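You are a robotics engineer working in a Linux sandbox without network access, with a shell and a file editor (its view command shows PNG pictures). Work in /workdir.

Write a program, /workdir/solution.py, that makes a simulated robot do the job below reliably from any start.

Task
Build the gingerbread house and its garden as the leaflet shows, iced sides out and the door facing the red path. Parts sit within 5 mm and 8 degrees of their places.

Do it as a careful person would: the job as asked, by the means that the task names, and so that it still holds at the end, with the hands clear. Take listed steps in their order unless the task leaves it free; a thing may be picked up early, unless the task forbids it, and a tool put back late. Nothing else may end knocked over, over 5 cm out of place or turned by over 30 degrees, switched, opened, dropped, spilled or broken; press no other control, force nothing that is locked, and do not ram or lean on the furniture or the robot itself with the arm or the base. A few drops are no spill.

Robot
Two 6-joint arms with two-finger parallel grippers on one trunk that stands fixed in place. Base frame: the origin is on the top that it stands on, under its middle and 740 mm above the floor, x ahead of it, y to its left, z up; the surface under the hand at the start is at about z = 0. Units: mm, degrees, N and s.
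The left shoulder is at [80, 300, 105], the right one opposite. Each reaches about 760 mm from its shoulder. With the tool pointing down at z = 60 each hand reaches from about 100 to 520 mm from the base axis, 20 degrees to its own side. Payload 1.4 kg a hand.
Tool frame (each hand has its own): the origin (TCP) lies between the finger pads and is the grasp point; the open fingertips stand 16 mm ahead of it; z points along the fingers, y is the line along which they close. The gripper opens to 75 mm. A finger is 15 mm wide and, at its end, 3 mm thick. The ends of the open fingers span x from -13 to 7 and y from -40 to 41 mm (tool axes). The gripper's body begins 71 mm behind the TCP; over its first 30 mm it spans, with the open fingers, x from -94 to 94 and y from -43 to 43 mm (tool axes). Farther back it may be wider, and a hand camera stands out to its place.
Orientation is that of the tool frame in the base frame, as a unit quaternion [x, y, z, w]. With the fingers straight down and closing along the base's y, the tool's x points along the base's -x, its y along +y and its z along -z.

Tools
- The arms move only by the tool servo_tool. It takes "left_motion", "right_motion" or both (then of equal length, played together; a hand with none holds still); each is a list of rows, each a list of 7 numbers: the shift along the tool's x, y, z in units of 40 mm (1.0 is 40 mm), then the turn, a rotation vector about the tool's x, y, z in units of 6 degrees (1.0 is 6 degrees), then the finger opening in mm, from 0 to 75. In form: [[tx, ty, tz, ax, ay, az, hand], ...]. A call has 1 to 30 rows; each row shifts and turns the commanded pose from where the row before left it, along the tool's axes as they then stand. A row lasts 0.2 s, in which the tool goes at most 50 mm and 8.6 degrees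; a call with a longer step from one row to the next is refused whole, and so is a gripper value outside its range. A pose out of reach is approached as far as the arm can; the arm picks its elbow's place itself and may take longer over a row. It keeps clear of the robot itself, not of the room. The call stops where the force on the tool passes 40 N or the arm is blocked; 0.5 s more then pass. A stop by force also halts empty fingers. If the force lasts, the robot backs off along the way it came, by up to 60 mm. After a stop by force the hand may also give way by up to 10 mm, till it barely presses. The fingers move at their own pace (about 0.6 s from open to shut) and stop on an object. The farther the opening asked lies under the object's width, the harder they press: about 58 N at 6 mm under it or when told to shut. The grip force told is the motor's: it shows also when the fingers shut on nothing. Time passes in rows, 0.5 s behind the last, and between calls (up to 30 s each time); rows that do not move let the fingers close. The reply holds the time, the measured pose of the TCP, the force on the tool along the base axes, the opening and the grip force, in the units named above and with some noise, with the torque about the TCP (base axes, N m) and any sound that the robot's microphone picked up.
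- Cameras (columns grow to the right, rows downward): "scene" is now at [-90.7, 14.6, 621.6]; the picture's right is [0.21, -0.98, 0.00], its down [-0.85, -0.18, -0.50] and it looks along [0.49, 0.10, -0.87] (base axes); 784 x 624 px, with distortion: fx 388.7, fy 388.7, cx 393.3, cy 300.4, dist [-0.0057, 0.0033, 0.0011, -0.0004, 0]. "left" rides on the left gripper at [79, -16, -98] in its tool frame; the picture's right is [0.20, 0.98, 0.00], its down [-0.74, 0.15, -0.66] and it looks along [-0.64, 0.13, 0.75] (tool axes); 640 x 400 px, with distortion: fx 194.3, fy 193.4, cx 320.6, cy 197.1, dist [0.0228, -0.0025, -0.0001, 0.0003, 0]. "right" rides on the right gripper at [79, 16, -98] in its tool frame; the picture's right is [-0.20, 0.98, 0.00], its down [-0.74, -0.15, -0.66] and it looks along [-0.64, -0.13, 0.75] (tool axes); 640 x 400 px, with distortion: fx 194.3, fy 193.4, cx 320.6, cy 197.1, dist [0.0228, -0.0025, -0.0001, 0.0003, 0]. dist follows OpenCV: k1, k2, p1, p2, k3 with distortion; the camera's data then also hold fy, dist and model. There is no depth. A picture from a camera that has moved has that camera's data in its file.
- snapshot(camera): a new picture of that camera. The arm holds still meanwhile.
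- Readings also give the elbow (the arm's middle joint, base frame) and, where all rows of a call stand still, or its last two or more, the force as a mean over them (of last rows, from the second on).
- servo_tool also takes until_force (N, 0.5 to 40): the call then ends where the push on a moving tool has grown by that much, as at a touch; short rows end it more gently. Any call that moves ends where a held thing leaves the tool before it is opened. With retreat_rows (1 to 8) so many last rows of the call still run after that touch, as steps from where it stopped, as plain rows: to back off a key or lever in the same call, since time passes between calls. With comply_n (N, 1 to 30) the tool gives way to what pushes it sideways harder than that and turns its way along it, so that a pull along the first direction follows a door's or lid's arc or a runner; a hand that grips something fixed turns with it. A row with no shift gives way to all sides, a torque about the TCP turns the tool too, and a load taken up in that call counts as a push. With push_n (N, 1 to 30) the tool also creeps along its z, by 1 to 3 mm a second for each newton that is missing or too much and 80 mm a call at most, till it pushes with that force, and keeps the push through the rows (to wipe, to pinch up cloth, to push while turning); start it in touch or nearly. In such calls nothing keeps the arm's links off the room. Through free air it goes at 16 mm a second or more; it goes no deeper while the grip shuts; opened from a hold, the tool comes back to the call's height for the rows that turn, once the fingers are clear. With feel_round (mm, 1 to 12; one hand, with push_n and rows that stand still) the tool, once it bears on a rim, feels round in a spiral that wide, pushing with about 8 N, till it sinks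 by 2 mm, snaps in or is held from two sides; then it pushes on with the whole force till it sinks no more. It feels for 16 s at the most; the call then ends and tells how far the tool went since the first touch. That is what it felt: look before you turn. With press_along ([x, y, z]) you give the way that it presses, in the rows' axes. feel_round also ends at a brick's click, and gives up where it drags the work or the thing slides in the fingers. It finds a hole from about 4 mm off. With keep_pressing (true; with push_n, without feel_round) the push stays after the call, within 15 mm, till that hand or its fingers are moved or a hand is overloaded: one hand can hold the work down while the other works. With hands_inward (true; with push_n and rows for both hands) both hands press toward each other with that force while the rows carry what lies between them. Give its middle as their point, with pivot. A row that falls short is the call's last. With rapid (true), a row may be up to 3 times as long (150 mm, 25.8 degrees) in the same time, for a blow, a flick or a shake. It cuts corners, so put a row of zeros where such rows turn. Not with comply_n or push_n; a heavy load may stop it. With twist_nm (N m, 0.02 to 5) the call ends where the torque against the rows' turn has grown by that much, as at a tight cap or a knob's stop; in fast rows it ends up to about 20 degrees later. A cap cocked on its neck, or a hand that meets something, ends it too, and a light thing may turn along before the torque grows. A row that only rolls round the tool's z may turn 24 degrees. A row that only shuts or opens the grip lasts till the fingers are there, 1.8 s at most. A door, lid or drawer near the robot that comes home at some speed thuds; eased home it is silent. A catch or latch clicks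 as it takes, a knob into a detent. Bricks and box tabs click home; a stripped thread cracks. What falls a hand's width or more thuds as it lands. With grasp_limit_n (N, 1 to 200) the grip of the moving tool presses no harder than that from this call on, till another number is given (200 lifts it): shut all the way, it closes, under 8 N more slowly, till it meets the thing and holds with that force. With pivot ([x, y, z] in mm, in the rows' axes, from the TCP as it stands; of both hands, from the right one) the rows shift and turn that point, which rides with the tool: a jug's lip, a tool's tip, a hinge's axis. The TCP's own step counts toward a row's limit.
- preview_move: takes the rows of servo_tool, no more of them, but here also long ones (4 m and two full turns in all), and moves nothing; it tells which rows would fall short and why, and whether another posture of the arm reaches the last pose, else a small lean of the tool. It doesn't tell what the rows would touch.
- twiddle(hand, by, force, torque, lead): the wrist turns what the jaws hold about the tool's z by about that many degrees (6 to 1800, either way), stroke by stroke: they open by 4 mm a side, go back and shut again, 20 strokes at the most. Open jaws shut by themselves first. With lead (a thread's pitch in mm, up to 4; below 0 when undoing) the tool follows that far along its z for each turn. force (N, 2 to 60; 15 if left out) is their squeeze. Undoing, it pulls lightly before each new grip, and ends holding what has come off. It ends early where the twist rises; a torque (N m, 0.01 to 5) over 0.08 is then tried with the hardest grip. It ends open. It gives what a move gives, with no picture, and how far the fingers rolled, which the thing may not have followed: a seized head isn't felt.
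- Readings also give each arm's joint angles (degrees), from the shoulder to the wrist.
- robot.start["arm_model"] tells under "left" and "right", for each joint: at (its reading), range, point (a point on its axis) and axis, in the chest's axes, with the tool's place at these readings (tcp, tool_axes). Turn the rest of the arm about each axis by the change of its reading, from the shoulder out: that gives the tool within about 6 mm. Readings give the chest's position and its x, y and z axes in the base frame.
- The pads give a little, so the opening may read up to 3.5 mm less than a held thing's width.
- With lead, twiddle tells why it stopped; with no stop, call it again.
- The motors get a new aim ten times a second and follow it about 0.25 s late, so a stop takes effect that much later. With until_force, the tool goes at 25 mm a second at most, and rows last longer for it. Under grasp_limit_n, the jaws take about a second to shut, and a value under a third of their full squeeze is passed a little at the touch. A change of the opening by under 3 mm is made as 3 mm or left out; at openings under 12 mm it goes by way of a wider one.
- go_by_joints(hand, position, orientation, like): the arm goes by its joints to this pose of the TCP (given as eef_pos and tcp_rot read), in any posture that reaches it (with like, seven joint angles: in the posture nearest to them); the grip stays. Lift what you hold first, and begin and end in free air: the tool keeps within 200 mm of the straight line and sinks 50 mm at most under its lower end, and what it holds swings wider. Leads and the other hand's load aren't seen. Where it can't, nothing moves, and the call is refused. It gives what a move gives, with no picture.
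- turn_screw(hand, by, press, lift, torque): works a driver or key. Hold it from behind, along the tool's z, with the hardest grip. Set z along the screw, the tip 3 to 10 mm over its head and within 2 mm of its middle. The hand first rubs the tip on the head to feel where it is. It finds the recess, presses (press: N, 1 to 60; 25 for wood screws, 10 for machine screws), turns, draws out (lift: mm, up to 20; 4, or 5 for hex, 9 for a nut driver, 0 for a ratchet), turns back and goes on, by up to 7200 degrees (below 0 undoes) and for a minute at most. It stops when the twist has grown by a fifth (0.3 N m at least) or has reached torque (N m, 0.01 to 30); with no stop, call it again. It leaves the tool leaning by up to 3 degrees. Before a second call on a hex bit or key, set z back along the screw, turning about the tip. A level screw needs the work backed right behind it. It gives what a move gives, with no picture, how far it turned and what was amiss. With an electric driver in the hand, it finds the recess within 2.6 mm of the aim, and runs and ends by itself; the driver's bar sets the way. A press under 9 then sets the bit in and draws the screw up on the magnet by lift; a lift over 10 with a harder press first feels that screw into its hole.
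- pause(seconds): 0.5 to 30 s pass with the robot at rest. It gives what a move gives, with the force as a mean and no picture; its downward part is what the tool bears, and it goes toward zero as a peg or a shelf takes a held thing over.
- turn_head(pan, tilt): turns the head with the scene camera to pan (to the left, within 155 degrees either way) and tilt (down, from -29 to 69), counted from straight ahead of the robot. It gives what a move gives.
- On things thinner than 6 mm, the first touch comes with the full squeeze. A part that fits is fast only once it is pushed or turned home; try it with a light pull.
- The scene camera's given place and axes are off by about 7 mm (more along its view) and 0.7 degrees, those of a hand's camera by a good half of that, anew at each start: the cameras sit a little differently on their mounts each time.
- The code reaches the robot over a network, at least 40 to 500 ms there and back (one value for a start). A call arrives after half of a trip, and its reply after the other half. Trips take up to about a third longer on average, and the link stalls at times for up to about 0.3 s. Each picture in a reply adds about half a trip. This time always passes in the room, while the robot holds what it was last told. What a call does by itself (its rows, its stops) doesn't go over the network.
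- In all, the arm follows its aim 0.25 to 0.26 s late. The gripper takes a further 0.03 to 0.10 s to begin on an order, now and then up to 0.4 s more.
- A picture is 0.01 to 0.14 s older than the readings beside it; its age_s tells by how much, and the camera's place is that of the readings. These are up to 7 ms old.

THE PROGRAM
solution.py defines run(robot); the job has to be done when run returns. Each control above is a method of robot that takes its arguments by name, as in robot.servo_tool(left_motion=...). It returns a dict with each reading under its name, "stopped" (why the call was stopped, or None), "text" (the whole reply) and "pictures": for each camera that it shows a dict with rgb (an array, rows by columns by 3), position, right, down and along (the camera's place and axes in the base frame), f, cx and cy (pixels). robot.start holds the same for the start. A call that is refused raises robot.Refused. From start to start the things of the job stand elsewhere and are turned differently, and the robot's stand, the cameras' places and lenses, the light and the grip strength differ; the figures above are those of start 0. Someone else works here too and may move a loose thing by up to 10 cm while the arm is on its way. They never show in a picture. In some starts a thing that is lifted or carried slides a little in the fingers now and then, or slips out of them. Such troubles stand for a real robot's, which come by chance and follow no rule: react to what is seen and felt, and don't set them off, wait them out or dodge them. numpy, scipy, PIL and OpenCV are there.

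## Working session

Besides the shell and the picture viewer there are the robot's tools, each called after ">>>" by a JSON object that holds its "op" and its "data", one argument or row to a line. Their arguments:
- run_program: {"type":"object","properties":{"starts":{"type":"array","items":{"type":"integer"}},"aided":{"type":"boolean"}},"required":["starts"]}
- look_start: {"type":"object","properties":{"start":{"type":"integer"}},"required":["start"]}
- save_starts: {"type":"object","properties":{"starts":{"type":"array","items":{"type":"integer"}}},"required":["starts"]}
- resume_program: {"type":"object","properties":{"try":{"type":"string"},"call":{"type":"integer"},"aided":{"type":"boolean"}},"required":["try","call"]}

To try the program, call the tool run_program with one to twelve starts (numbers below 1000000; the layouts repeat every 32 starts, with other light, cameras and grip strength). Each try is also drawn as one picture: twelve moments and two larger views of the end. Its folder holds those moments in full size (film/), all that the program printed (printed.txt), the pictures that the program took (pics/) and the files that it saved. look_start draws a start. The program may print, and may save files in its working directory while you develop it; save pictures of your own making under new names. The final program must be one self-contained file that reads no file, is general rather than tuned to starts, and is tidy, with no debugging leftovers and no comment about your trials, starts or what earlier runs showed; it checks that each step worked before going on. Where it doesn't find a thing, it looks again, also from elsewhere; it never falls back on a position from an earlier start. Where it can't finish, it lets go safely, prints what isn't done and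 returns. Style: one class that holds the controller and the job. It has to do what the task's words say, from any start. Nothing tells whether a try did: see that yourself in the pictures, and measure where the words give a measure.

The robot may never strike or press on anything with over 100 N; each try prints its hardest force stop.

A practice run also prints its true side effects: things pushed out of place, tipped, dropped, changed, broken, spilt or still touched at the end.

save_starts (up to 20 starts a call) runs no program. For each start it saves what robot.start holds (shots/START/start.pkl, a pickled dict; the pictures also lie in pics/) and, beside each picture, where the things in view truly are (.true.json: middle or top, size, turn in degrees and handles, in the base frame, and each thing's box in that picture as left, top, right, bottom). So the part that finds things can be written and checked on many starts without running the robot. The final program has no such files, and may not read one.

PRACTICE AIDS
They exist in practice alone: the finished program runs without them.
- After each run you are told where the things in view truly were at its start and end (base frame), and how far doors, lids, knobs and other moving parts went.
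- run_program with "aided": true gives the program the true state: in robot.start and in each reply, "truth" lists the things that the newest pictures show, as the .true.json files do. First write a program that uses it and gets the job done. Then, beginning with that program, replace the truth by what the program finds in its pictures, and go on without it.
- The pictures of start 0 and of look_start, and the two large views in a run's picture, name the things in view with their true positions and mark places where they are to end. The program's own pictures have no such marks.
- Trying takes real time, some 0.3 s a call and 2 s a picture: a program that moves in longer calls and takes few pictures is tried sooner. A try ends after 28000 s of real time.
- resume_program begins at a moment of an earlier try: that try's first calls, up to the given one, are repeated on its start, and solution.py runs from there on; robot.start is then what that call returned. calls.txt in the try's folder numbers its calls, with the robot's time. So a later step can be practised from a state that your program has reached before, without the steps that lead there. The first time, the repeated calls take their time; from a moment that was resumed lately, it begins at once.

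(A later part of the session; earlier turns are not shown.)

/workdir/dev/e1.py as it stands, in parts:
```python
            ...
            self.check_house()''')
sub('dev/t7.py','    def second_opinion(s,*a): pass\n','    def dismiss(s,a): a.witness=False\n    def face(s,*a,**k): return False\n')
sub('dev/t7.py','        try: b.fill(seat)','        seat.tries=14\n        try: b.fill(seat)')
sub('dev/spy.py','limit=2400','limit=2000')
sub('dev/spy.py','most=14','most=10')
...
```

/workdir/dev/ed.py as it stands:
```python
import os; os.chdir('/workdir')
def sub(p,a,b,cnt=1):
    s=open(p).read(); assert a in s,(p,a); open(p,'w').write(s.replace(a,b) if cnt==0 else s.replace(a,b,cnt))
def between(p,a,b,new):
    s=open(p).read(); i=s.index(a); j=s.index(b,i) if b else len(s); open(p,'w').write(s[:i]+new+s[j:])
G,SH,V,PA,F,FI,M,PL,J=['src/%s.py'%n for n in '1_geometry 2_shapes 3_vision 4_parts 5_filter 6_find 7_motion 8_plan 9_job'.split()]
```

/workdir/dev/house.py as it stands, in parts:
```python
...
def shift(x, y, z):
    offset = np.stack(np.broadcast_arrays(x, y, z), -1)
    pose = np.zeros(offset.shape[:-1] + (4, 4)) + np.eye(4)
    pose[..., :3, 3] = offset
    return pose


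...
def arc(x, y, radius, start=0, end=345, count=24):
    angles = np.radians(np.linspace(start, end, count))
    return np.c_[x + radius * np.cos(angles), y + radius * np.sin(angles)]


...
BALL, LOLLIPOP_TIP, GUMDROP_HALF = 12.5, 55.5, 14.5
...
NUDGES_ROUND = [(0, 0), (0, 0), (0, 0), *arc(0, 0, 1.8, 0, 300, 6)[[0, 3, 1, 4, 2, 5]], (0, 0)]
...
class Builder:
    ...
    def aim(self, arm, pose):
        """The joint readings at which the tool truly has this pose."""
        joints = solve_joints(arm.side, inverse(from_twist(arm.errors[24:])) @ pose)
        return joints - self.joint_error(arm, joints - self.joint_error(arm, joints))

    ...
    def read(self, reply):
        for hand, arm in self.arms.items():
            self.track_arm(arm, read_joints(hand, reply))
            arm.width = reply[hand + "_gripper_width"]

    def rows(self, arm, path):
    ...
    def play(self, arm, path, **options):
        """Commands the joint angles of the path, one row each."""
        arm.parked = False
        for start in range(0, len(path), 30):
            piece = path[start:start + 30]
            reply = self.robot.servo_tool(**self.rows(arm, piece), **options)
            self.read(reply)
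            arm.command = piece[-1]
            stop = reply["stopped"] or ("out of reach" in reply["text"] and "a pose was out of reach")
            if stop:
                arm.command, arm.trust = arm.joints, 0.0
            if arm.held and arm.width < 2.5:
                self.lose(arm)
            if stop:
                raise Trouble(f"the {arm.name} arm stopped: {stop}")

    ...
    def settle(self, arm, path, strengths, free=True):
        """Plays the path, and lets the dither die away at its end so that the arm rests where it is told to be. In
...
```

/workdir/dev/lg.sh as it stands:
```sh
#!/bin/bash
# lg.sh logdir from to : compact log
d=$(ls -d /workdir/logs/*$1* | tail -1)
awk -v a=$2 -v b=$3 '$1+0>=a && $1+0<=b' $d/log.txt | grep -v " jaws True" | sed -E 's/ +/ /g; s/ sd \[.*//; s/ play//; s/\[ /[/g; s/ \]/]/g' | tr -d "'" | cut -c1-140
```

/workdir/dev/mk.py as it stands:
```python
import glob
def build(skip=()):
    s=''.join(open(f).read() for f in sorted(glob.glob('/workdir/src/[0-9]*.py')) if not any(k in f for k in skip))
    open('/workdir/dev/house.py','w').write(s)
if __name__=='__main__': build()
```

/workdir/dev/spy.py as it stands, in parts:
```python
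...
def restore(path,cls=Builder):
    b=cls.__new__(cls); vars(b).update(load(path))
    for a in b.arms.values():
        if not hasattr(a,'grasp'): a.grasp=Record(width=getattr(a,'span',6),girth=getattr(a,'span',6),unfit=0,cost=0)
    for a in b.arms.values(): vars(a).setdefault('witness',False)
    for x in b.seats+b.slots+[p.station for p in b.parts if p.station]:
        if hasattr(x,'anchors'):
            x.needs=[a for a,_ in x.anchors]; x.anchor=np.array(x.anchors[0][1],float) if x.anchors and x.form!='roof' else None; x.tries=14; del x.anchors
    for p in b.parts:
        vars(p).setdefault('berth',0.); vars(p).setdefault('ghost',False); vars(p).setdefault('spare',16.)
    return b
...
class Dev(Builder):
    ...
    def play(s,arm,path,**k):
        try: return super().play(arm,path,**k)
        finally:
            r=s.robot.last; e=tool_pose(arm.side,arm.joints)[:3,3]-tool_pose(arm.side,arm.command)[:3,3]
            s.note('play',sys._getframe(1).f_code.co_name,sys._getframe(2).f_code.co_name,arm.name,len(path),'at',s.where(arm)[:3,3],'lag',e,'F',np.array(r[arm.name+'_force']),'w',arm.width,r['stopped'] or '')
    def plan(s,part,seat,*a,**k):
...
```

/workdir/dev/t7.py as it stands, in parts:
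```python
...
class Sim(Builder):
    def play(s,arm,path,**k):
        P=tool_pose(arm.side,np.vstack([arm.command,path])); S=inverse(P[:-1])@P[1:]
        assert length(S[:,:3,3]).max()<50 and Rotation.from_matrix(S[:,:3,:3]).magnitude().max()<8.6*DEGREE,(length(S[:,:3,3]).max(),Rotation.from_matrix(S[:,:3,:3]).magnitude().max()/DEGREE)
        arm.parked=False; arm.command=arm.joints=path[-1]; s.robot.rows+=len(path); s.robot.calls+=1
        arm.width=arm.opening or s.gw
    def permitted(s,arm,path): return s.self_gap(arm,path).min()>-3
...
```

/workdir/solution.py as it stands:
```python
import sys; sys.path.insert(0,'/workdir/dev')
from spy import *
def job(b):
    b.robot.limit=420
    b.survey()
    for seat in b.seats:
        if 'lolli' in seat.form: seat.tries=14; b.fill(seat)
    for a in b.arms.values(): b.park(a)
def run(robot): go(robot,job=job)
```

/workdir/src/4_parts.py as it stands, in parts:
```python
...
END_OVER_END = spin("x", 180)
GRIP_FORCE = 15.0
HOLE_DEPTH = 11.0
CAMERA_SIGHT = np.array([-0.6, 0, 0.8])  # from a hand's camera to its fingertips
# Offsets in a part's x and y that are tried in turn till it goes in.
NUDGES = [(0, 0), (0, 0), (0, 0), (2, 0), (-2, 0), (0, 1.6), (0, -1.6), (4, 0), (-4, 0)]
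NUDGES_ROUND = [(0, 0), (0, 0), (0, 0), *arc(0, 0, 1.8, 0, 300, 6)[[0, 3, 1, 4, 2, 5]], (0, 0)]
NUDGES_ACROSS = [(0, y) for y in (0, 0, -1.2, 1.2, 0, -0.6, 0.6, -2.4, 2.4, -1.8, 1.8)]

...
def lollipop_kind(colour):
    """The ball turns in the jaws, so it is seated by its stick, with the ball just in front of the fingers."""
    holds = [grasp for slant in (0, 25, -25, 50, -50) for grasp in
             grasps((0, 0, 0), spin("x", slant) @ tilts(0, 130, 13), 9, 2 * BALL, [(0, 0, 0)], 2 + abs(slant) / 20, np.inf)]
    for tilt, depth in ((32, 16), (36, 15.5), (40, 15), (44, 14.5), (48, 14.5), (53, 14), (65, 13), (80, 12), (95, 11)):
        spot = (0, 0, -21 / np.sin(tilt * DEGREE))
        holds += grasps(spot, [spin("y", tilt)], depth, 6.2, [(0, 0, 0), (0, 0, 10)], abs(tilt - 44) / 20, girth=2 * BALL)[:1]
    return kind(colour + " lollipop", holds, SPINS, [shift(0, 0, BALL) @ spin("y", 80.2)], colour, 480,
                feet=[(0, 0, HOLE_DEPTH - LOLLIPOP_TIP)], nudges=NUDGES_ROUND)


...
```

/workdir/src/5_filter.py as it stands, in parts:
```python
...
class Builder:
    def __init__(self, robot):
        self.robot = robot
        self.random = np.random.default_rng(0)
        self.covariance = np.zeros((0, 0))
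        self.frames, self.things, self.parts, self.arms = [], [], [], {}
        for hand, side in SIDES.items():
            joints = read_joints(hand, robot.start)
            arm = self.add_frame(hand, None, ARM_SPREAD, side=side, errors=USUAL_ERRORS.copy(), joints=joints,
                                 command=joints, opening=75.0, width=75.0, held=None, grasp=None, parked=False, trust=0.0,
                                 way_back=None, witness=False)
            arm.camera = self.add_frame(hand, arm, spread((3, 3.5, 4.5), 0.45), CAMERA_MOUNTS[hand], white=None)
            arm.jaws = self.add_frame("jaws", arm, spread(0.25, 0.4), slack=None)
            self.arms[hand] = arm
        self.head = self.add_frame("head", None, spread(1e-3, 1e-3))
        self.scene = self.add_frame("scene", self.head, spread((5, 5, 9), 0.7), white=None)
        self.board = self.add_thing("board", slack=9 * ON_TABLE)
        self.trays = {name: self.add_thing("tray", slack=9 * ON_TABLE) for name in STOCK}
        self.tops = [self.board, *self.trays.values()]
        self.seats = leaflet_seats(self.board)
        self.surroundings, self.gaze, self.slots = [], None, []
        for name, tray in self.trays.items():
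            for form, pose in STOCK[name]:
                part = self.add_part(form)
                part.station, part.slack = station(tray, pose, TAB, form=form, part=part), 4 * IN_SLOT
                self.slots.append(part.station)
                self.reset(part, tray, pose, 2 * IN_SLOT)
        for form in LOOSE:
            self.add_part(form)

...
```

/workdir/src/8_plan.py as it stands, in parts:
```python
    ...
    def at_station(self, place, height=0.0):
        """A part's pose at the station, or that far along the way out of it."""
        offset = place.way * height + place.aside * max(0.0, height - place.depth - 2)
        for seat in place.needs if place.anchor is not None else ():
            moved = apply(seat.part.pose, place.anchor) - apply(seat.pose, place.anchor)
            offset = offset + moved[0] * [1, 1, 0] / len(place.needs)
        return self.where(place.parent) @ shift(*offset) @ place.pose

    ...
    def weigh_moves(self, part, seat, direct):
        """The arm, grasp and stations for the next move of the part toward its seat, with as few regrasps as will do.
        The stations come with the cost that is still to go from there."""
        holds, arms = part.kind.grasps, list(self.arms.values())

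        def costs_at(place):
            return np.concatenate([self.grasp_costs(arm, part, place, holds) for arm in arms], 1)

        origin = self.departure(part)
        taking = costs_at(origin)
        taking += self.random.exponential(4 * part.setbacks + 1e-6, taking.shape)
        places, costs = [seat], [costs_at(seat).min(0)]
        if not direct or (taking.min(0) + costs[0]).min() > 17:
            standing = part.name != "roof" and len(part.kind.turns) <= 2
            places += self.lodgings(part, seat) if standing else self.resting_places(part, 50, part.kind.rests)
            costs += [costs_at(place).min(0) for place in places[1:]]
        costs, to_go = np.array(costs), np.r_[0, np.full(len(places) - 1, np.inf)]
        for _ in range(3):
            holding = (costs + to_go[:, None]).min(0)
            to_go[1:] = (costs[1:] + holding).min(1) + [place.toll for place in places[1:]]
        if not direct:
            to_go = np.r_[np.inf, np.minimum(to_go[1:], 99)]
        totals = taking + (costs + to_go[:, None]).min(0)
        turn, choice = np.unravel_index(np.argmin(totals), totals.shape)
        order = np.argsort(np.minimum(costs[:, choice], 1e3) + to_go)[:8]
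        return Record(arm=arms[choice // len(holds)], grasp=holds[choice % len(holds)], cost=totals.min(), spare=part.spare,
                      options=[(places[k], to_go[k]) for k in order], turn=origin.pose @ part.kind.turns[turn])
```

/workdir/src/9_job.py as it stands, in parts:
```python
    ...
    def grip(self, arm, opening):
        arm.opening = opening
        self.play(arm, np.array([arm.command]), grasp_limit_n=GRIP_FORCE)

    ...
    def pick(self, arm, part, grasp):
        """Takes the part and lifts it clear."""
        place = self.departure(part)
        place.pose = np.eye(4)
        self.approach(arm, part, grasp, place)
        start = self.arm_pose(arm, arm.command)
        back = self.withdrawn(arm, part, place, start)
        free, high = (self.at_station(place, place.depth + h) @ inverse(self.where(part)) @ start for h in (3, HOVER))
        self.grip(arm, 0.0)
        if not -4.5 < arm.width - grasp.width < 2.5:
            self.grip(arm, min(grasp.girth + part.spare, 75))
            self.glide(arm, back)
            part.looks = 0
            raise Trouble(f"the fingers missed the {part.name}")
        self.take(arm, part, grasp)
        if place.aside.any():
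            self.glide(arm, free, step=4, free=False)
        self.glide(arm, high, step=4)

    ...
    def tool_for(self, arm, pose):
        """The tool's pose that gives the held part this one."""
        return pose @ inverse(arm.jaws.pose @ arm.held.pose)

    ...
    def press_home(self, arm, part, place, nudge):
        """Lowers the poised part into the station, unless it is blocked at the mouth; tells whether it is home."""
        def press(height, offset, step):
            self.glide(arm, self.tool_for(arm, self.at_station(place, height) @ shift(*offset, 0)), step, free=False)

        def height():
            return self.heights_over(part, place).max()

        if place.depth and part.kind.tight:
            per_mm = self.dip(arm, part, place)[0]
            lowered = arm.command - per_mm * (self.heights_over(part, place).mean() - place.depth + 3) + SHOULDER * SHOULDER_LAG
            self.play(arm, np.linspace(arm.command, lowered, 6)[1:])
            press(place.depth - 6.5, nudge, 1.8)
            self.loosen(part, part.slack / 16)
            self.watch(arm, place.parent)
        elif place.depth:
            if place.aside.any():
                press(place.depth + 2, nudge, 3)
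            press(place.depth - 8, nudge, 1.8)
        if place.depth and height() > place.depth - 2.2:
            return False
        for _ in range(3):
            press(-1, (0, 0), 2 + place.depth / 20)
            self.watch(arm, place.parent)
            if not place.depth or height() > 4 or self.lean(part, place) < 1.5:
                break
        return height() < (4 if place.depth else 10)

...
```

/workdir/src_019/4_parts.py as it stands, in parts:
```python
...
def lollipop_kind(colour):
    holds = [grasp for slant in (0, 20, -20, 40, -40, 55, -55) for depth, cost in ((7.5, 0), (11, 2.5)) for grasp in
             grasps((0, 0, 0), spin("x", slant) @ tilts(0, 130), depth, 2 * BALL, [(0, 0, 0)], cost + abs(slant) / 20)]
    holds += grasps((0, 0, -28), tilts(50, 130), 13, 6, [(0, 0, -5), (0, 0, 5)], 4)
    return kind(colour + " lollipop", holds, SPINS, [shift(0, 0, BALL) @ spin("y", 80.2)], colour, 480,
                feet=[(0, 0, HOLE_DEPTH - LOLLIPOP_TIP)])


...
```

View /tmp/v.png

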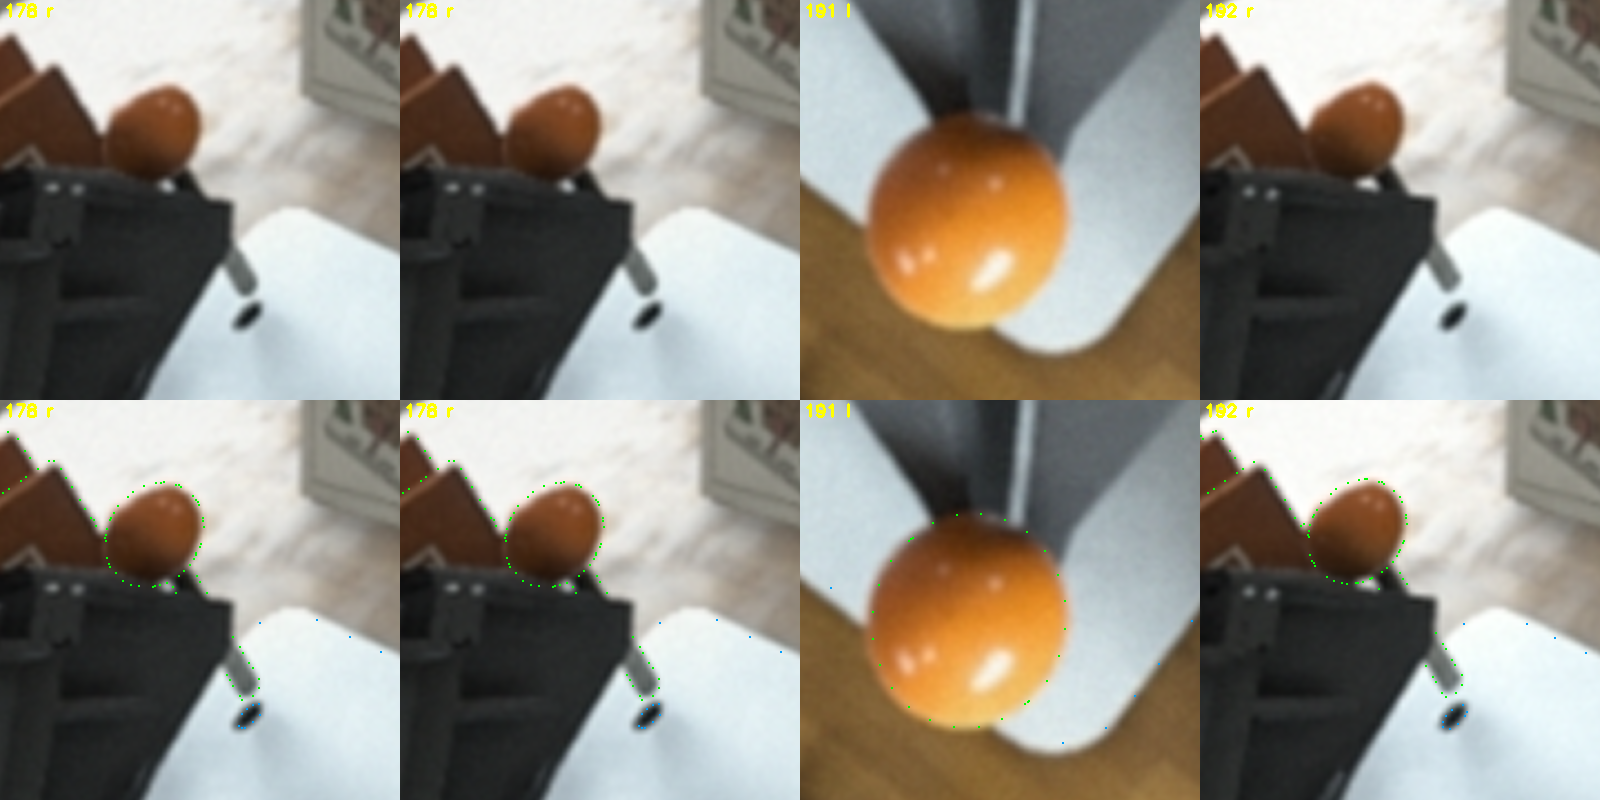

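```bash
cd /workdir/dev; python - <<'E'
from ed import *
sub(PA,'''GRIP_FORCE = 15.0
''','''GRIP_FORCE = 15.0
THIN, THIN_SHUT = 8.0, 3.0  # thin things would meet the full squeeze if the jaws were told to shut all the way
''')
sub(PA,'''NUDGES_ROUND = [(0, 0), (0, 0), (0, 0), *arc(0, 0, 1.8, 0, 300, 6)[[0, 3, 1, 4, 2, 5]], (0, 0)]
''','')
sub(PA,'HOLE_DEPTH - LOLLIPOP_TIP)], nudges=NUDGES_ROUND)','HOLE_DEPTH - LOLLIPOP_TIP)])')
sub(PA,'NUDGES_ACROSS = [','''SPIRAL = arc(0, 0, 1, 0, 1050, 36) * np.r_[np.linspace(0.8, 4, 32), 3, 2, 1, 0][:, None]
NUDGES_ACROSS = [''')
sub(F,'opening=75.0, width=75.0,','opening=75.0, width=75.0, squeeze=0.0,')
sub(M,'''            arm.width = reply[hand + "_gripper_width"]
''','''            arm.width, arm.squeeze = reply[hand + "_gripper_width"], reply[hand + "_grip_force"]

    def has_hold(self, arm):
        return arm.width > 2.5 and arm.squeeze > 3.5
''')
sub(M,'if arm.held and arm.width < 2.5:','if arm.held and not self.has_hold(arm):')
sub(J,'''        self.grip(arm, 0.0)
        if not -4.5 < arm.width - grasp.width < 2.5:''','''        self.grip(arm, THIN_SHUT if grasp.width < THIN else 0.0)
        if not (self.has_hold(arm) and -4.5 < arm.width - grasp.width < 2.5):''')
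between(J,'        if place.depth and height() > place.depth - 2.2:','        for _ in range(3):','''        if place.depth and height() > place.depth - 2.2:
            around = self.at_station(place, place.depth - 7) @ shift(*(SPIRAL + nudge).T, 0)
            self.settle(arm, np.array([self.aim(arm, self.tool_for(arm, pose)) for pose in around]), 0.85, free=False)
            if height() > place.depth - 2.2:
                return False
''')
sub('dev/spy.py',"vars(a).setdefault('witness',False)","vars(a).setdefault('witness',False); vars(a).setdefault('squeeze',15.)")
sub('dev/t7.py',"arm.width=arm.opening or s.gw","arm.width=arm.opening if arm.opening>4 else s.gw; arm.squeeze=15")
sub('dev/spy.py',"'w',arm.width,r['stopped']","'w',arm.width,'f%.0f'%arm.squeeze,r['stopped']")
E
python mk.py; ./lg.sh 10825 183 275 | grep -vE "travel|settle" | cut -c1-120 | head -40
```

```text
 183 see right board True [n228 q0.79 e88 b-0,0, n228 q0.79 e88 b-0,0] d [0.5 0.5 0.7 0.1 -0.1 -0.]
 183 see right orange lollipop True [n27 q0.77 e9 b-1,-1, n27 q0.77 e9 b-1,-1] d [-0.3 -0.5 -0.3 0.6 -0.3 -0.]
183 t308 PUT orange lollipop > orange lollipop [-0.3 -0.5 -0.2 0.6 -0.3 -0.]
184 t308 MOVE red lollipop [49.2 502.5 12.2]
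192 t319 TROUBLE the red lollipop is not where it was seen
 216 found red lollipop left [122.1 506.2 21.6]
218 t349 MOVE red lollipop [122.1 506.2 21.6]
224 t355 TROUBLE the red lollipop is not where it was seen
 272 found red lollipop right [263.8 -742.4 4.9]
274 t417 MOVE red lollipop [263.8 -742.4 4.9]
```

```bash
cd /workdir; sed -i 's/limit=420/limit=380/' solution.py
```

```text
(no output)
```

>>> {"op": "run_program", "data": {
  "starts": [42,40,33,34,36,35,41,45],
  "aided": true
}}

```text
start 42: the program ran to its end; ended at 563 s after 292 calls; force stops 0; side effects: ginger lolly red broken; ginger lolly orange broken; picture: runs/023_start42/film.png
truly, at the start (base frame, mm): snow board middle [339.0, 171.0, 9.0], turned -103.0 degrees; front gable middle [401.0, 570.0, 68.0], turned -2.0 degrees; side wall middle [397.0, 443.0, 40.0], turned -2.0 degrees; roof panel middle [231.0, 152.0, 31.0], turned -153.0 degrees; lower tree half middle [457.0, -39.0, 39.0], turned 0.0 degrees; upper tree half middle [457.0, -167.0, 45.0], turned 0.0 degrees; garden fence middle [381.0, -39.0, 27.0], turned 0.0 degrees; back gable middle [399.0, 507.0, 68.0], turned -2.0 degrees; side wall middle [394.0, 379.0, 40.0], turned -2.0 degrees; roof panel middle [206.0, 601.0, 29.0], turned -154.0 degrees; lower tree half middle [457.0, -103.0, 39.0], turned 0.0 degrees; upper tree half middle [457.0, -231.0, 45.0], turned 0.0 degrees; garden fence middle [381.0, -103.0, 27.0], turned 0.0 degrees; gingerbread man middle [381.0, -167.0, 37.0], turned 0.0 degrees; candy stick middle [235.0, -135.0, 26.0], turned -90.0 degrees; red lollipop middle [577.0, -153.0, 8.0], turned 81.0 degrees
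truly, at the end (base frame, mm): snow board middle [340.0, 171.0, 9.0], turned -103.0 degrees; front gable middle [401.0, 570.0, 68.0], turned -2.0 degrees; side wall middle [397.0, 443.0, 40.0], turned -2.0 degrees; roof panel middle [129.0, 65.0, 13.0], turned -167.0 degrees; lower tree half middle [457.0, -39.0, 39.0], turned 0.0 degrees; upper tree half middle [457.0, -167.0, 45.0], turned 0.0 degrees; garden fence middle [381.0, -39.0, 27.0], turned 0.0 degrees; back gable middle [399.0, 507.0, 68.0], turned -2.0 degrees; side wall middle [394.0, 379.0, 40.0], turned -2.0 degrees; roof panel middle [206.0, 601.0, 29.0], turned -154.0 degrees; lower tree half middle [457.0, -103.0, 39.0], turned 0.0 degrees; upper tree half middle [457.0, -231.0, 45.0], turned 0.0 degrees; garden fence middle [381.0, -103.0, 27.0], turned 0.0 degrees; gingerbread man middle [381.0, -167.0, 37.0], turned 0.0 degrees; candy stick middle [235.0, -135.0, 26.0], turned -90.0 degrees; red lollipop middle [385.0, 271.0, 40.0], turned 132.0 degrees
LOG /workdir/logs/31031326_11400
EMPTY ['left wall', 'right wall', 'back gable', 'front gable', 'green gumdrop', 'purple gumdrop', 'yellow gumdrop', 'left roof panel', 'right roof panel', 'candy stick', 'left lower tree half', 'right lower tree half', 'left upper tree half', 'right upper tree half', 'left fence', 'right fence', 'gingerbread man'] real 605

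start 40: the program ran to its end; ended at 719 s after 381 calls; force stops 0; side effects: ginger lolly red broken; ginger lolly orange broken; picture: runs/023_start40/film.png
truly, at the start (base frame, mm): snow board middle [337.0, 169.0, 9.0], turned -90.0 degrees; front gable middle [425.0, 561.0, 68.0], turned -5.0 degrees; side wall middle [414.0, 434.0, 40.0], turned -5.0 degrees; roof panel middle [330.0, 227.0, 31.0], turned -163.0 degrees; lower tree half middle [457.0, -39.0, 39.0], turned 0.0 degrees; upper tree half middle [457.0, -167.0, 45.0], turned 0.0 degrees; garden fence middle [381.0, -39.0, 27.0], turned 0.0 degrees; back gable middle [419.0, 498.0, 68.0], turned -5.0 degrees; side wall middle [408.0, 371.0, 40.0], turned -5.0 degrees; roof panel middle [167.0, 522.0, 25.0], turned -163.0 degrees; lower tree half middle [457.0, -103.0, 39.0], turned 0.0 degrees; upper tree half middle [457.0, -231.0, 45.0], turned 0.0 degrees; garden fence middle [381.0, -103.0, 27.0], turned 0.0 degrees; gingerbread man middle [381.0, -167.0, 37.0], turned 0.0 degrees; candy stick middle [235.0, -135.0, 26.0], turned -90.0 degrees; red lollipop middle [327.0, -276.0, 16.0], turned 37.0 degrees
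truly, at the end (base frame, mm): snow board middle [337.0, 169.0, 9.0], turned -90.0 degrees; front gable middle [425.0, 561.0, 68.0], turned -5.0 degrees; side wall middle [414.0, 434.0, 40.0], turned -5.0 degrees; roof panel middle [152.0, 84.0, 13.0], turned -155.0 degrees; lower tree half middle [457.0, -39.0, 39.0], turned 0.0 degrees; upper tree half middle [457.0, -167.0, 45.0], turned 0.0 degrees; garden fence middle [381.0, -39.0, 27.0], turned 0.0 degrees; back gable middle [419.0, 498.0, 68.0], turned -5.0 degrees; side wall middle [408.0, 371.0, 40.0], turned -5.0 degrees; roof panel middle [167.0, 522.0, 25.0], turned -163.0 degrees; lower tree half middle [457.0, -103.0, 39.0], turned 0.0 degrees; upper tree half middle [457.0, -231.0, 45.0], turned 0.0 degrees; garden fence middle [381.0, -103.0, 27.0], turned 0.0 degrees; gingerbread man middle [381.0, -167.0, 37.0], turned 0.0 degrees; candy stick middle [235.0, -135.0, 26.0], turned -90.0 degrees; red lollipop middle [349.0, 278.0, 39.0], turned -160.0 degrees
LOG /workdir/logs/31031312_11381
ir/dev/house.py", line 1108, in take_view
    picture = self.robot.snapshot(camera=camera.name)["pictures"][camera.name]
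              ~~~~~~~~~~~~~~~~~~~^^^^^^^^^^^^^^^^^^^^
  File "/workdir/dev/spy.py", line 40, in call
    if s.n>s.limit: raise Abort()
                    ^^^^^^^^^^^^^
spy.Abort

EMPTY ['left wall', 'right wall', 'back gable', 'front gable', 'red lollipop', 'green gumdrop', 'purple gumdrop', 'yellow gumdrop', 'left roof panel', 'right roof panel', 'candy stick', 'left lower tree half', 'right lower tree half', 'left upper tree half', 'right upper tree half', 'left fence', 'right fence', 'gingerbread man'] real 814

start 33: the program ran to its end; ended at 937 s after 381 calls; force stops 0; side effects: ginger lolly red broken; picture: runs/023_start33/film.png
truly, at the start (base frame, mm): snow board middle [308.0, 167.0, 9.0], turned -93.0 degrees; front gable middle [416.0, 550.0, 68.0], turned -3.0 degrees; side wall middle [409.0, 424.0, 40.0], turned -3.0 degrees; roof panel middle [236.0, 312.0, 30.0], turned -133.0 degrees; lower tree half middle [457.0, -39.0, 39.0], turned 0.0 degrees; upper tree half middle [457.0, -167.0, 45.0], turned 0.0 degrees; garden fence middle [381.0, -39.0, 27.0], turned 0.0 degrees; back gable middle [412.0, 488.0, 68.0], turned -3.0 degrees; side wall middle [405.0, 360.0, 40.0], turned -3.0 degrees; roof panel middle [216.0, 613.0, 26.0], turned -135.0 degrees; lower tree half middle [457.0, -103.0, 39.0], turned 0.0 degrees; upper tree half middle [457.0, -231.0, 45.0], turned 0.0 degrees; garden fence middle [381.0, -103.0, 27.0], turned 0.0 degrees; gingerbread man middle [381.0, -167.0, 37.0], turned 0.0 degrees; candy stick middle [235.0, -135.0, 26.0], turned -90.0 degrees; red lollipop middle [427.0, -279.0, 16.0], turned -35.0 degrees
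truly, at the end (base frame, mm): snow board middle [308.0, 167.0, 9.0], turned -93.0 degrees; front gable middle [416.0, 550.0, 68.0], turned -3.0 degrees; side wall middle [409.0, 424.0, 40.0], turned -3.0 degrees; roof panel middle [119.0, 92.0, 13.0], turned -159.0 degrees; lower tree half middle [457.0, -39.0, 39.0], turned 0.0 degrees; upper tree half middle [457.0, -167.0, 45.0], turned 0.0 degrees; garden fence middle [381.0, -39.0, 27.0], turned 0.0 degrees; back gable middle [412.0, 488.0, 68.0], turned -3.0 degrees; side wall middle [405.0, 360.0, 40.0], turned -3.0 degrees; roof panel middle [216.0, 613.0, 26.0], turned -135.0 degrees; lower tree half middle [457.0, -103.0, 39.0], turned 0.0 degrees; upper tree half middle [457.0, -231.0, 45.0], turned 0.0 degrees; garden fence middle [381.0, -103.0, 27.0], turned 0.0 degrees; gingerbread man middle [381.0, -167.0, 37.0], turned 0.0 degrees; candy stick middle [235.0, -135.0, 26.0], turned -90.0 degrees; red lollipop middle [116.0, 484.0, 5.0], turned 81.0 degrees
LOG /workdir/logs/31031331_11421
ir/dev/house.py", line 1108, in take_view
    picture = self.robot.snapshot(camera=camera.name)["pictures"][camera.name]
              ~~~~~~~~~~~~~~~~~~~^^^^^^^^^^^^^^^^^^^^
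  File "/workdir/dev/spy.py", line 40, in call
    if s.n>s.limit: raise Abort()
                    ^^^^^^^^^^^^^
spy.Abort

EMPTY ['left wall', 'right wall', 'back gable', 'front gable', 'red lollipop', 'green gumdrop', 'purple gumdrop', 'yellow gumdrop', 'left roof panel', 'right roof panel', 'candy stick', 'left lower tree half', 'right lower tree half', 'left upper tree half', 'right upper tree half', 'left fence', 'right fence', 'gingerbread man'] real 995

start 34: the program ran to its end; ended at 833 s after 381 calls; force stops 0; side effects: ginger lolly red broken; ginger lolly orange broken; picture: runs/023_start34/film.png
truly, at the start (base frame, mm): snow board middle [327.0, -120.0, 9.0], turned -92.0 degrees; front gable middle [426.0, 266.0, 68.0], turned -2.0 degrees; side wall middle [421.0, 140.0, 40.0], turned -2.0 degrees; roof panel middle [161.0, 89.0, 25.0], turned 31.0 degrees; lower tree half middle [457.0, -339.0, 39.0], turned 0.0 degrees; upper tree half middle [457.0, -467.0, 45.0], turned 0.0 degrees; garden fence middle [381.0, -339.0, 27.0], turned 0.0 degrees; back gable middle [424.0, 204.0, 68.0], turned -2.0 degrees; side wall middle [419.0, 76.0, 40.0], turned -2.0 degrees; roof panel middle [234.0, 312.0, 28.0], turned 178.0 degrees; lower tree half middle [457.0, -403.0, 39.0], turned 0.0 degrees; upper tree half middle [457.0, -531.0, 45.0], turned 0.0 degrees; garden fence middle [381.0, -403.0, 27.0], turned 0.0 degrees; gingerbread man middle [381.0, -467.0, 37.0], turned 0.0 degrees; candy stick middle [235.0, -435.0, 26.0], turned -90.0 degrees; red lollipop middle [490.0, -634.0, 8.0], turned 140.0 degrees
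truly, at the end (base frame, mm): snow board middle [328.0, -119.0, 9.0], turned -92.0 degrees; front gable middle [426.0, 266.0, 68.0], turned -2.0 degrees; side wall middle [421.0, 140.0, 40.0], turned -2.0 degrees; roof panel middle [161.0, 89.0, 25.0], turned 31.0 degrees; lower tree half middle [457.0, -339.0, 39.0], turned 0.0 degrees; upper tree half middle [457.0, -467.0, 45.0], turned 0.0 degrees; garden fence middle [381.0, -339.0, 27.0], turned 0.0 degrees; back gable middle [424.0, 204.0, 68.0], turned -2.0 degrees; side wall middle [419.0, 76.0, 40.0], turned -2.0 degrees; roof panel middle [234.0, 312.0, 28.0], turned 178.0 degrees; lower tree half middle [457.0, -403.0, 39.0], turned 0.0 degrees; upper tree half middle [457.0, -531.0, 45.0], turned 0.0 degrees; garden fence middle [381.0, -403.0, 27.0], turned 0.0 degrees; gingerbread man middle [381.0, -467.0, 37.0], turned 0.0 degrees; candy stick middle [235.0, -435.0, 26.0], turned -90.0 degrees; red lollipop middle [353.0, -13.0, 40.0], turned 169.0 degrees
LOG /workdir/logs/31031311_11365
eturn "would meet" not in self.robot.preview_move(**self.rows(arm, path[picks]))["text"]
                               ~~~~~~~~~~~~~~~~~~~~~~~^^^^^^^^^^^^^^^^^^^^^^^^^^^^^^^
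  File "/workdir/dev/spy.py", line 40, in call
    if s.n>s.limit: raise Abort()
                    ^^^^^^^^^^^^^
spy.Abort

EMPTY ['left wall', 'right wall', 'back gable', 'front gable', 'red lollipop', 'green gumdrop', 'purple gumdrop', 'yellow gumdrop', 'left roof panel', 'right roof panel', 'candy stick', 'left lower tree half', 'right lower tree half', 'left upper tree half', 'right upper tree half', 'left fence', 'right fence', 'gingerbread man'] real 964

start 36: the program ran to its end; ended at 701 s after 297 calls; force stops 0; side effects: ginger lolly red broken; picture: runs/023_start36/film.png
truly, at the start (base frame, mm): snow board middle [353.0, -136.0, 9.0], turned -90.0 degrees; front gable middle [402.0, 274.0, 68.0], turned -4.0 degrees; side wall middle [392.0, 147.0, 40.0], turned -4.0 degrees; roof panel middle [243.0, -95.0, 30.0], turned 76.0 degrees; lower tree half middle [457.0, -339.0, 39.0], turned 0.0 degrees; upper tree half middle [457.0, -467.0, 45.0], turned 0.0 degrees; garden fence middle [381.0, -339.0, 27.0], turned 0.0 degrees; back gable middle [397.0, 211.0, 68.0], turned -4.0 degrees; side wall middle [387.0, 84.0, 40.0], turned -4.0 degrees; roof panel middle [249.0, 255.0, 29.0], turned -94.0 degrees; lower tree half middle [457.0, -403.0, 39.0], turned 0.0 degrees; upper tree half middle [457.0, -531.0, 45.0], turned 0.0 degrees; garden fence middle [381.0, -403.0, 27.0], turned 0.0 degrees; gingerbread man middle [381.0, -467.0, 37.0], turned 0.0 degrees; candy stick middle [235.0, -435.0, 26.0], turned -90.0 degrees; red lollipop middle [343.0, -648.0, 8.0], turned 87.0 degrees
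truly, at the end (base frame, mm): snow board middle [353.0, -136.0, 9.0], turned -90.0 degrees; front gable middle [402.0, 274.0, 68.0], turned -4.0 degrees; side wall middle [392.0, 147.0, 40.0], turned -4.0 degrees; roof panel middle [173.0, -102.0, 13.0], turned -1.0 degrees; lower tree half middle [457.0, -339.0, 39.0], turned 0.0 degrees; upper tree half middle [457.0, -467.0, 45.0], turned 0.0 degrees; garden fence middle [381.0, -339.0, 27.0], turned 0.0 degrees; back gable middle [397.0, 211.0, 68.0], turned -4.0 degrees; side wall middle [387.0, 84.0, 40.0], turned -4.0 degrees; roof panel middle [249.0, 255.0, 29.0], turned -94.0 degrees; lower tree half middle [457.0, -403.0, 39.0], turned 0.0 degrees; upper tree half middle [457.0, -531.0, 45.0], turned 0.0 degrees; garden fence middle [381.0, -403.0, 27.0], turned 0.0 degrees; gingerbread man middle [381.0, -467.0, 37.0], turned 0.0 degrees; candy stick middle [235.0, -435.0, 26.0], turned -90.0 degrees; red lollipop middle [374.0, -27.0, 40.0], turned 147.0 degrees
LOG /workdir/logs/31031330_11410
EMPTY ['left wall', 'right wall', 'back gable', 'front gable', 'green gumdrop', 'purple gumdrop', 'yellow gumdrop', 'left roof panel', 'right roof panel', 'candy stick', 'left lower tree half', 'right lower tree half', 'left upper tree half', 'right upper tree half', 'left fence', 'right fence', 'gingerbread man'] real 769

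start 35: the program ran to its end; ended at 770 s after 381 calls; force stops 0; side effects: ginger lolly red broken; picture: runs/023_start35/film.png
truly, at the start (base frame, mm): snow board middle [345.0, 160.0, 9.0], turned -90.0 degrees; front gable middle [408.0, 548.0, 68.0], turned 3.0 degrees; side wall middle [414.0, 421.0, 40.0], turned 3.0 degrees; roof panel middle [391.0, 87.0, 31.0], turned 176.0 degrees; lower tree half middle [457.0, -39.0, 39.0], turned 0.0 degrees; upper tree half middle [457.0, -167.0, 45.0], turned 0.0 degrees; garden fence middle [381.0, -39.0, 27.0], turned 0.0 degrees; back gable middle [411.0, 485.0, 68.0], turned 3.0 degrees; side wall middle [417.0, 357.0, 40.0], turned 3.0 degrees; roof panel middle [224.0, 536.0, 29.0], turned -100.0 degrees; lower tree half middle [457.0, -103.0, 39.0], turned 0.0 degrees; upper tree half middle [457.0, -231.0, 45.0], turned 0.0 degrees; garden fence middle [381.0, -103.0, 27.0], turned 0.0 degrees; gingerbread man middle [381.0, -167.0, 37.0], turned 0.0 degrees; candy stick middle [235.0, -135.0, 26.0], turned -90.0 degrees; red lollipop middle [553.0, -143.0, 8.0], turned 130.0 degrees
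truly, at the end (base frame, mm): snow board middle [345.0, 160.0, 9.0], turned -90.0 degrees; front gable middle [408.0, 548.0, 68.0], turned 3.0 degrees; side wall middle [414.0, 421.0, 40.0], turned 3.0 degrees; roof panel middle [177.0, 90.0, 13.0], turned 3.0 degrees; lower tree half middle [457.0, -39.0, 39.0], turned 0.0 degrees; upper tree half middle [457.0, -167.0, 45.0], turned 0.0 degrees; back gable middle [411.0, 485.0, 68.0], turned 3.0 degrees; side wall middle [417.0, 357.0, 40.0], turned 3.0 degrees; roof panel middle [224.0, 536.0, 29.0], turned -100.0 degrees; lower tree half middle [457.0, -103.0, 39.0], turned 0.0 degrees; upper tree half middle [457.0, -231.0, 45.0], turned 0.0 degrees; gingerbread man middle [381.0, -167.0, 37.0], turned 0.0 degrees; candy stick middle [235.0, -135.0, 26.0], turned -90.0 degrees; red lollipop middle [146.0, -97.0, 5.0], turned -85.0 degrees; gingerbread house right board middle [345.0, -135.0, 12.0], turned -90.0 degrees; folded green t-shirt middle [91.0, -519.0, 52.0], turned -90.0 degrees
LOG /workdir/logs/31031311_11378
ir/dev/house.py", line 1108, in take_view
    picture = self.robot.snapshot(camera=camera.name)["pictures"][camera.name]
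              ~~~~~~~~~~~~~~~~~~~^^^^^^^^^^^^^^^^^^^^
  File "/workdir/dev/spy.py", line 40, in call
    if s.n>s.limit: raise Abort()
                    ^^^^^^^^^^^^^
spy.Abort

EMPTY ['left wall', 'right wall', 'back gable', 'front gable', 'red lollipop', 'green gumdrop', 'purple gumdrop', 'yellow gumdrop', 'left roof panel', 'right roof panel', 'candy stick', 'left lower tree half', 'right lower tree half', 'left upper tree half', 'right upper tree half', 'left fence', 'right fence', 'gingerbread man'] real 900

start 41: the program ran to its end; ended at 755 s after 381 calls; force stops 0; side effects: ginger lolly red broken; ginger lolly orange broken; picture: runs/023_start41/film.png
truly, at the start (base frame, mm): snow board middle [330.0, 153.0, 9.0], turned -88.0 degrees; front gable middle [423.0, 558.0, 68.0], turned 2.0 degrees; side wall middle [427.0, 432.0, 40.0], turned 2.0 degrees; roof panel middle [226.0, 179.0, 31.0], turned 148.0 degrees; lower tree half middle [457.0, -39.0, 39.0], turned 0.0 degrees; upper tree half middle [457.0, -167.0, 45.0], turned 0.0 degrees; garden fence middle [381.0, -39.0, 27.0], turned 0.0 degrees; back gable middle [425.0, 496.0, 68.0], turned 2.0 degrees; side wall middle [429.0, 368.0, 40.0], turned 2.0 degrees; roof panel middle [181.0, 482.0, 27.0], turned -77.0 degrees; lower tree half middle [457.0, -103.0, 39.0], turned 0.0 degrees; upper tree half middle [457.0, -231.0, 45.0], turned 0.0 degrees; garden fence middle [381.0, -103.0, 27.0], turned 0.0 degrees; gingerbread man middle [381.0, -167.0, 37.0], turned 0.0 degrees; candy stick middle [235.0, -135.0, 26.0], turned -90.0 degrees; red lollipop middle [182.0, -147.0, 16.0], turned -136.0 degrees
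truly, at the end (base frame, mm): snow board middle [330.0, 153.0, 9.0], turned -88.0 degrees; front gable middle [423.0, 558.0, 68.0], turned 2.0 degrees; side wall middle [427.0, 432.0, 40.0], turned 2.0 degrees; roof panel middle [119.0, -26.0, 13.0], turned 179.0 degrees; lower tree half middle [457.0, -39.0, 39.0], turned 0.0 degrees; upper tree half middle [457.0, -167.0, 45.0], turned 0.0 degrees; garden fence middle [381.0, -39.0, 27.0], turned 0.0 degrees; back gable middle [425.0, 496.0, 68.0], turned 2.0 degrees; side wall middle [429.0, 368.0, 40.0], turned 2.0 degrees; roof panel middle [181.0, 482.0, 27.0], turned -77.0 degrees; lower tree half middle [457.0, -103.0, 39.0], turned 0.0 degrees; upper tree half middle [457.0, -231.0, 45.0], turned 0.0 degrees; garden fence middle [381.0, -103.0, 27.0], turned 0.0 degrees; gingerbread man middle [381.0, -167.0, 37.0], turned 0.0 degrees; candy stick middle [235.0, -135.0, 26.0], turned -90.0 degrees; red lollipop middle [183.0, 209.0, 5.0], turned 110.0 degrees
LOG /workdir/logs/31031312_11389
,path,**k)
                ~~~~~~~~~~~~^^^^^^^^^^^^^^
  File "/workdir/dev/house.py", line 1455, in play
    reply = self.robot.servo_tool(**self.rows(arm, piece), **options)
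  File "/workdir/dev/spy.py", line 40, in call
    if s.n>s.limit: raise Abort()
                    ^^^^^^^^^^^^^
spy.Abort

EMPTY ['left wall', 'right wall', 'back gable', 'front gable', 'red lollipop', 'green gumdrop', 'purple gumdrop', 'yellow gumdrop', 'left roof panel', 'right roof panel', 'candy stick', 'left lower tree half', 'right lower tree half', 'left upper tree half', 'right upper tree half', 'left fence', 'right fence', 'gingerbread man'] real 840

start 45: the program ran to its end; ended at 776 s after 381 calls; force stops 0; side effects: ginger lolly red broken; picture: runs/023_start45/film.png
truly, at the start (base frame, mm): snow board middle [348.0, -148.0, 9.0], turned -90.0 degrees; front gable middle [389.0, 260.0, 68.0], turned 6.0 degrees; side wall middle [402.0, 134.0, 40.0], turned 6.0 degrees; roof panel middle [167.0, 9.0, 27.0], turned 135.0 degrees; lower tree half middle [457.0, -339.0, 39.0], turned 0.0 degrees; upper tree half middle [457.0, -467.0, 45.0], turned 0.0 degrees; garden fence middle [381.0, -339.0, 27.0], turned 0.0 degrees; back gable middle [395.0, 197.0, 68.0], turned 6.0 degrees; side wall middle [409.0, 70.0, 40.0], turned 6.0 degrees; roof panel middle [205.0, 306.0, 24.0], turned -29.0 degrees; lower tree half middle [457.0, -403.0, 39.0], turned 0.0 degrees; upper tree half middle [457.0, -531.0, 45.0], turned 0.0 degrees; garden fence middle [381.0, -403.0, 27.0], turned 0.0 degrees; gingerbread man middle [381.0, -467.0, 37.0], turned 0.0 degrees; candy stick middle [235.0, -435.0, 26.0], turned -90.0 degrees; red lollipop middle [408.0, -642.0, 8.0], turned 38.0 degrees
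truly, at the end (base frame, mm): snow board middle [348.0, -148.0, 9.0], turned -90.0 degrees; front gable middle [389.0, 260.0, 68.0], turned 6.0 degrees; side wall middle [402.0, 134.0, 40.0], turned 6.0 degrees; roof panel middle [167.0, 6.0, 26.0], turned 133.0 degrees; lower tree half middle [457.0, -339.0, 39.0], turned 0.0 degrees; upper tree half middle [457.0, -467.0, 45.0], turned 0.0 degrees; garden fence middle [381.0, -339.0, 27.0], turned 0.0 degrees; back gable middle [395.0, 197.0, 68.0], turned 6.0 degrees; side wall middle [409.0, 70.0, 40.0], turned 6.0 degrees; roof panel middle [205.0, 306.0, 24.0], turned -29.0 degrees; lower tree half middle [457.0, -403.0, 39.0], turned 0.0 degrees; upper tree half middle [457.0, -531.0, 45.0], turned 0.0 degrees; garden fence middle [381.0, -403.0, 27.0], turned 0.0 degrees; gingerbread man middle [381.0, -467.0, 37.0], turned 0.0 degrees; candy stick middle [235.0, -435.0, 26.0], turned -90.0 degrees; red lollipop middle [190.0, -114.0, 6.0], turned 72.0 degrees
LOG /workdir/logs/31031331_11425
eturn "would meet" not in self.robot.preview_move(**self.rows(arm, path[picks]))["text"]
                               ~~~~~~~~~~~~~~~~~~~~~~~^^^^^^^^^^^^^^^^^^^^^^^^^^^^^^^
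  File "/workdir/dev/spy.py", line 40, in call
    if s.n>s.limit: raise Abort()
                    ^^^^^^^^^^^^^
spy.Abort

EMPTY ['left wall', 'right wall', 'back gable', 'front gable', 'red lollipop', 'green gumdrop', 'purple gumdrop', 'yellow gumdrop', 'left roof panel', 'right roof panel', 'candy stick', 'left lower tree half', 'right lower tree half', 'left upper tree half', 'right upper tree half', 'left fence', 'right fence', 'gingerbread man'] real 877
```

```bash
cd /workdir/dev; for l in 11400 11381 11421 11365 11410 11378 11389 11425; do echo "== $l"; d=$(ls -d ../logs/*$l); grep -E "grip pick|MOVE|PUT|TROUBLE| height " $d/log.txt | sed -E 's/ +/ /g; s/ play grip pick (.)[a-z]* 1 at.* w / \1 w/; s/ t[0-9]+ MOVE (.)[a-z]* ?[a-z]*.*/ M\1/; s/ t[0-9]+ PUT .* > (.)[a-z ]*\[.*/ +\1/; s/ t[0-9]+ TROUBLE.*/ !/; s/ height \[ ?([-0-9.]*) ?\] of 11.*/ h\1/; s/.* height .*//' | tr '\n' ';' | sed -E 's/;+ */; /g' | cut -c1-700; echo; done
```

```text
== 11400
101 Mr; 117 l w20.1 f11 ; 131 +t; 132 Mo; 151 r w21.6 f14 ; 168 +t; 169 Mo; 188 l w4.4 f8 ; 201 h9.4; 203 h3.5; 205 h-1.4; 205 h-1.4; 209 +o; 210 Mr; 228 r w22.4 f11 ; 245 +t; 246 Mr; 265 l w2.6 f40 ; 266 !; 279 h8.9; 281 h3.5; 283 h-0.7; 283 h-0.7; 290 +r; 

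== 11381
99 Mr; 115 l w19.8 f10 ; 132 +t; 133 Mo; 151 r w21.1 f11 ; 168 +t; 169 Mo; 188 l w4.2 f6 ; 199 h6.9; 201 h7.1; 201 h7.1; 217 h9.8; 219 h4.1; 222 h-0.5; 222 h-0.5; 228 +o; 229 Mr; 247 r w22.4 f9 ; 262 +t; 263 Mr; 282 l w3.2 f41 ; 283 !; 296 h9.8; 298 h10.1; 314 h9.6; 316 h4.3; 319 h1.5; 319 h1.5; 334 !; 341 Mr; 347 !; 348 Mr; 354 !; 355 Mr; 361 !; 362 Mr; 371 !; 378 Mr; 

== 11421
61 Mr; 79 l w20.2 f10 ; 94 +t; 95 Mr; 101 !; 123 Mo; 142 r w22.7 f10 ; 160 +t; 161 Mo; 180 l w4.6 f12 ; 194 h3.2; 196 h-1.; 196 h-1.; 200 +o; 201 Mr; 219 r w21.0 f10 ; 236 +t; 237 Mr; 257 l w4.8 f9 ; 261 !; 273 +t; 274 Mr; 291 l w2.5 f52 ; 292 l w41.4 f0 ; 293 !; 294 Mr; 312 l w4.2 f8 ; 329 +t; 330 Mr; 342 !; 343 Mr; 353 l w4.2 f8 ; 371 +t; 372 Mr; 

== 11365
60 Mo; 77 r w21.4 f10 ; 95 +t; 96 Mo; 116 l w3.8 f35 ; 130 h10.9; 132 h1.9; 134 h-0.5; 134 h-0.5; 138 +o; 139 Mo; 150 r w4.4 f8 ; 163 h8.3; 165 h8.7; 165 h8.7; 180 h8.8; 182 h8.9; 195 h9.1; 197 h9.3; 207 h9.6; 209 h9.5; 225 h3.5; 228 h-0.5; 228 h-0.5; 233 +o; 234 Mr; 251 r w21.1 f14 ; 251 !; 268 +t; 269 Mr; 285 r w2.5 f45 stopped in row 1 (right hand): the held thing left the tool; the commanded pose is now the measured one; 285 !; 286 Mr; 301 !; 302 Mr; 311 !; 312 Mr; 322 r w3.4 f35 ; 323 !; 335 h12.4; 337 h3.8; 339 h2.6; 339 h2.6; 352 !; 359 Mr; 368 !; 377 Mr; 

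== 11410
85 Mr; 101 r w20.2 f10 ; 113 +t; 114 Mo; 133 l w4.6 f18 ; 147 h9.6; 149 h2.5; 151 h0.5; 151 h0.5; 155 +o; 156 Mr; 175 r w21.4 f10 ; 192 +t; 193 Mr; 208 !; 209 Mr; 215 !; 216 Mr; 222 !; 223 Mr; 233 l w21.1 f10 ; 250 +t; 251 Mr; 267 l w3.6 f42 ; 268 !; 280 h9.7; 282 h2.9; 284 h-1.6; 284 h-1.6; 295 +r; 

== 11378
82 Mr; 98 l w19.8 f11 ; 116 +t; 117 My; 132 l w16.1 f10 ; 148 +t; 149 Mo; 168 r w21.1 f13 ; 183 +t; 184 Mo; 203 l w4.3 f38 ; 216 h7.8; 218 h7.7; 218 h7.7; 234 h6.9; 237 h7.2; 237 h7.2; 251 h6.5; 254 h6.6; 254 h6.6; 268 h6.2; 271 h6.6; 271 h6.6; 291 h5.4; 294 h-0.1; 294 h-0.1; 299 +o; 300 Mr; 318 r w21.1 f10 ; 335 +t; 336 Mr; 355 l w3.1 f43 ; 356 !; 364 Mr; 

== 11389
98 Mr; 114 l w20.4 f10 ; 128 +t; 129 Mo; 147 r w22.5 f9 ; 165 +t; 166 Mo; 184 l w4.3 f13 ; 199 +t; 206 Mo; 223 l w3.2 f44 ; 224 !; 237 h3.5; 239 h0.1; 239 h0.1; 243 +o; 244 Mr; 263 r w22.3 f11 ; 278 +t; 279 Mr; 298 l w2.2 f50 stopped in row 1 (left hand): the held thing left the tool; the commanded pose is now the measured one; 298 !; 299 Mr; 314 !; 315 Mr; 325 l w9.7 f1 ; 326 l w33.0 f0 ; 327 !; 328 Mr; 344 l w20.9 f11 ; 361 +t; 362 Mr; 

== 11425
59 My; 75 r w16.2 f11 ; 92 +t; 134 Mo; 150 r w22.5 f14 ; 168 +t; 169 Mo; 188 l w4.6 f13 ; 199 h3.7; 201 h-1.3; 201 h-1.3; 205 +o; 206 Mr; 224 r w22.3 f9 ; 242 +t; 243 Mr; 262 l w4.8 f10 ; 279 +t; 280 Mr; 296 l w2.9 f44 stopped in row 1 (left hand): the held thing left the tool; the commanded pose is now the measured one; 296 !; 297 Mr; 312 !; 313 Mr; 323 l w20.7 f13 ; 340 +t; 341 Mr; 350 !; 351 Mr; 362 l w21.1 f14 ; 379 +t; 380 Mr; 
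```

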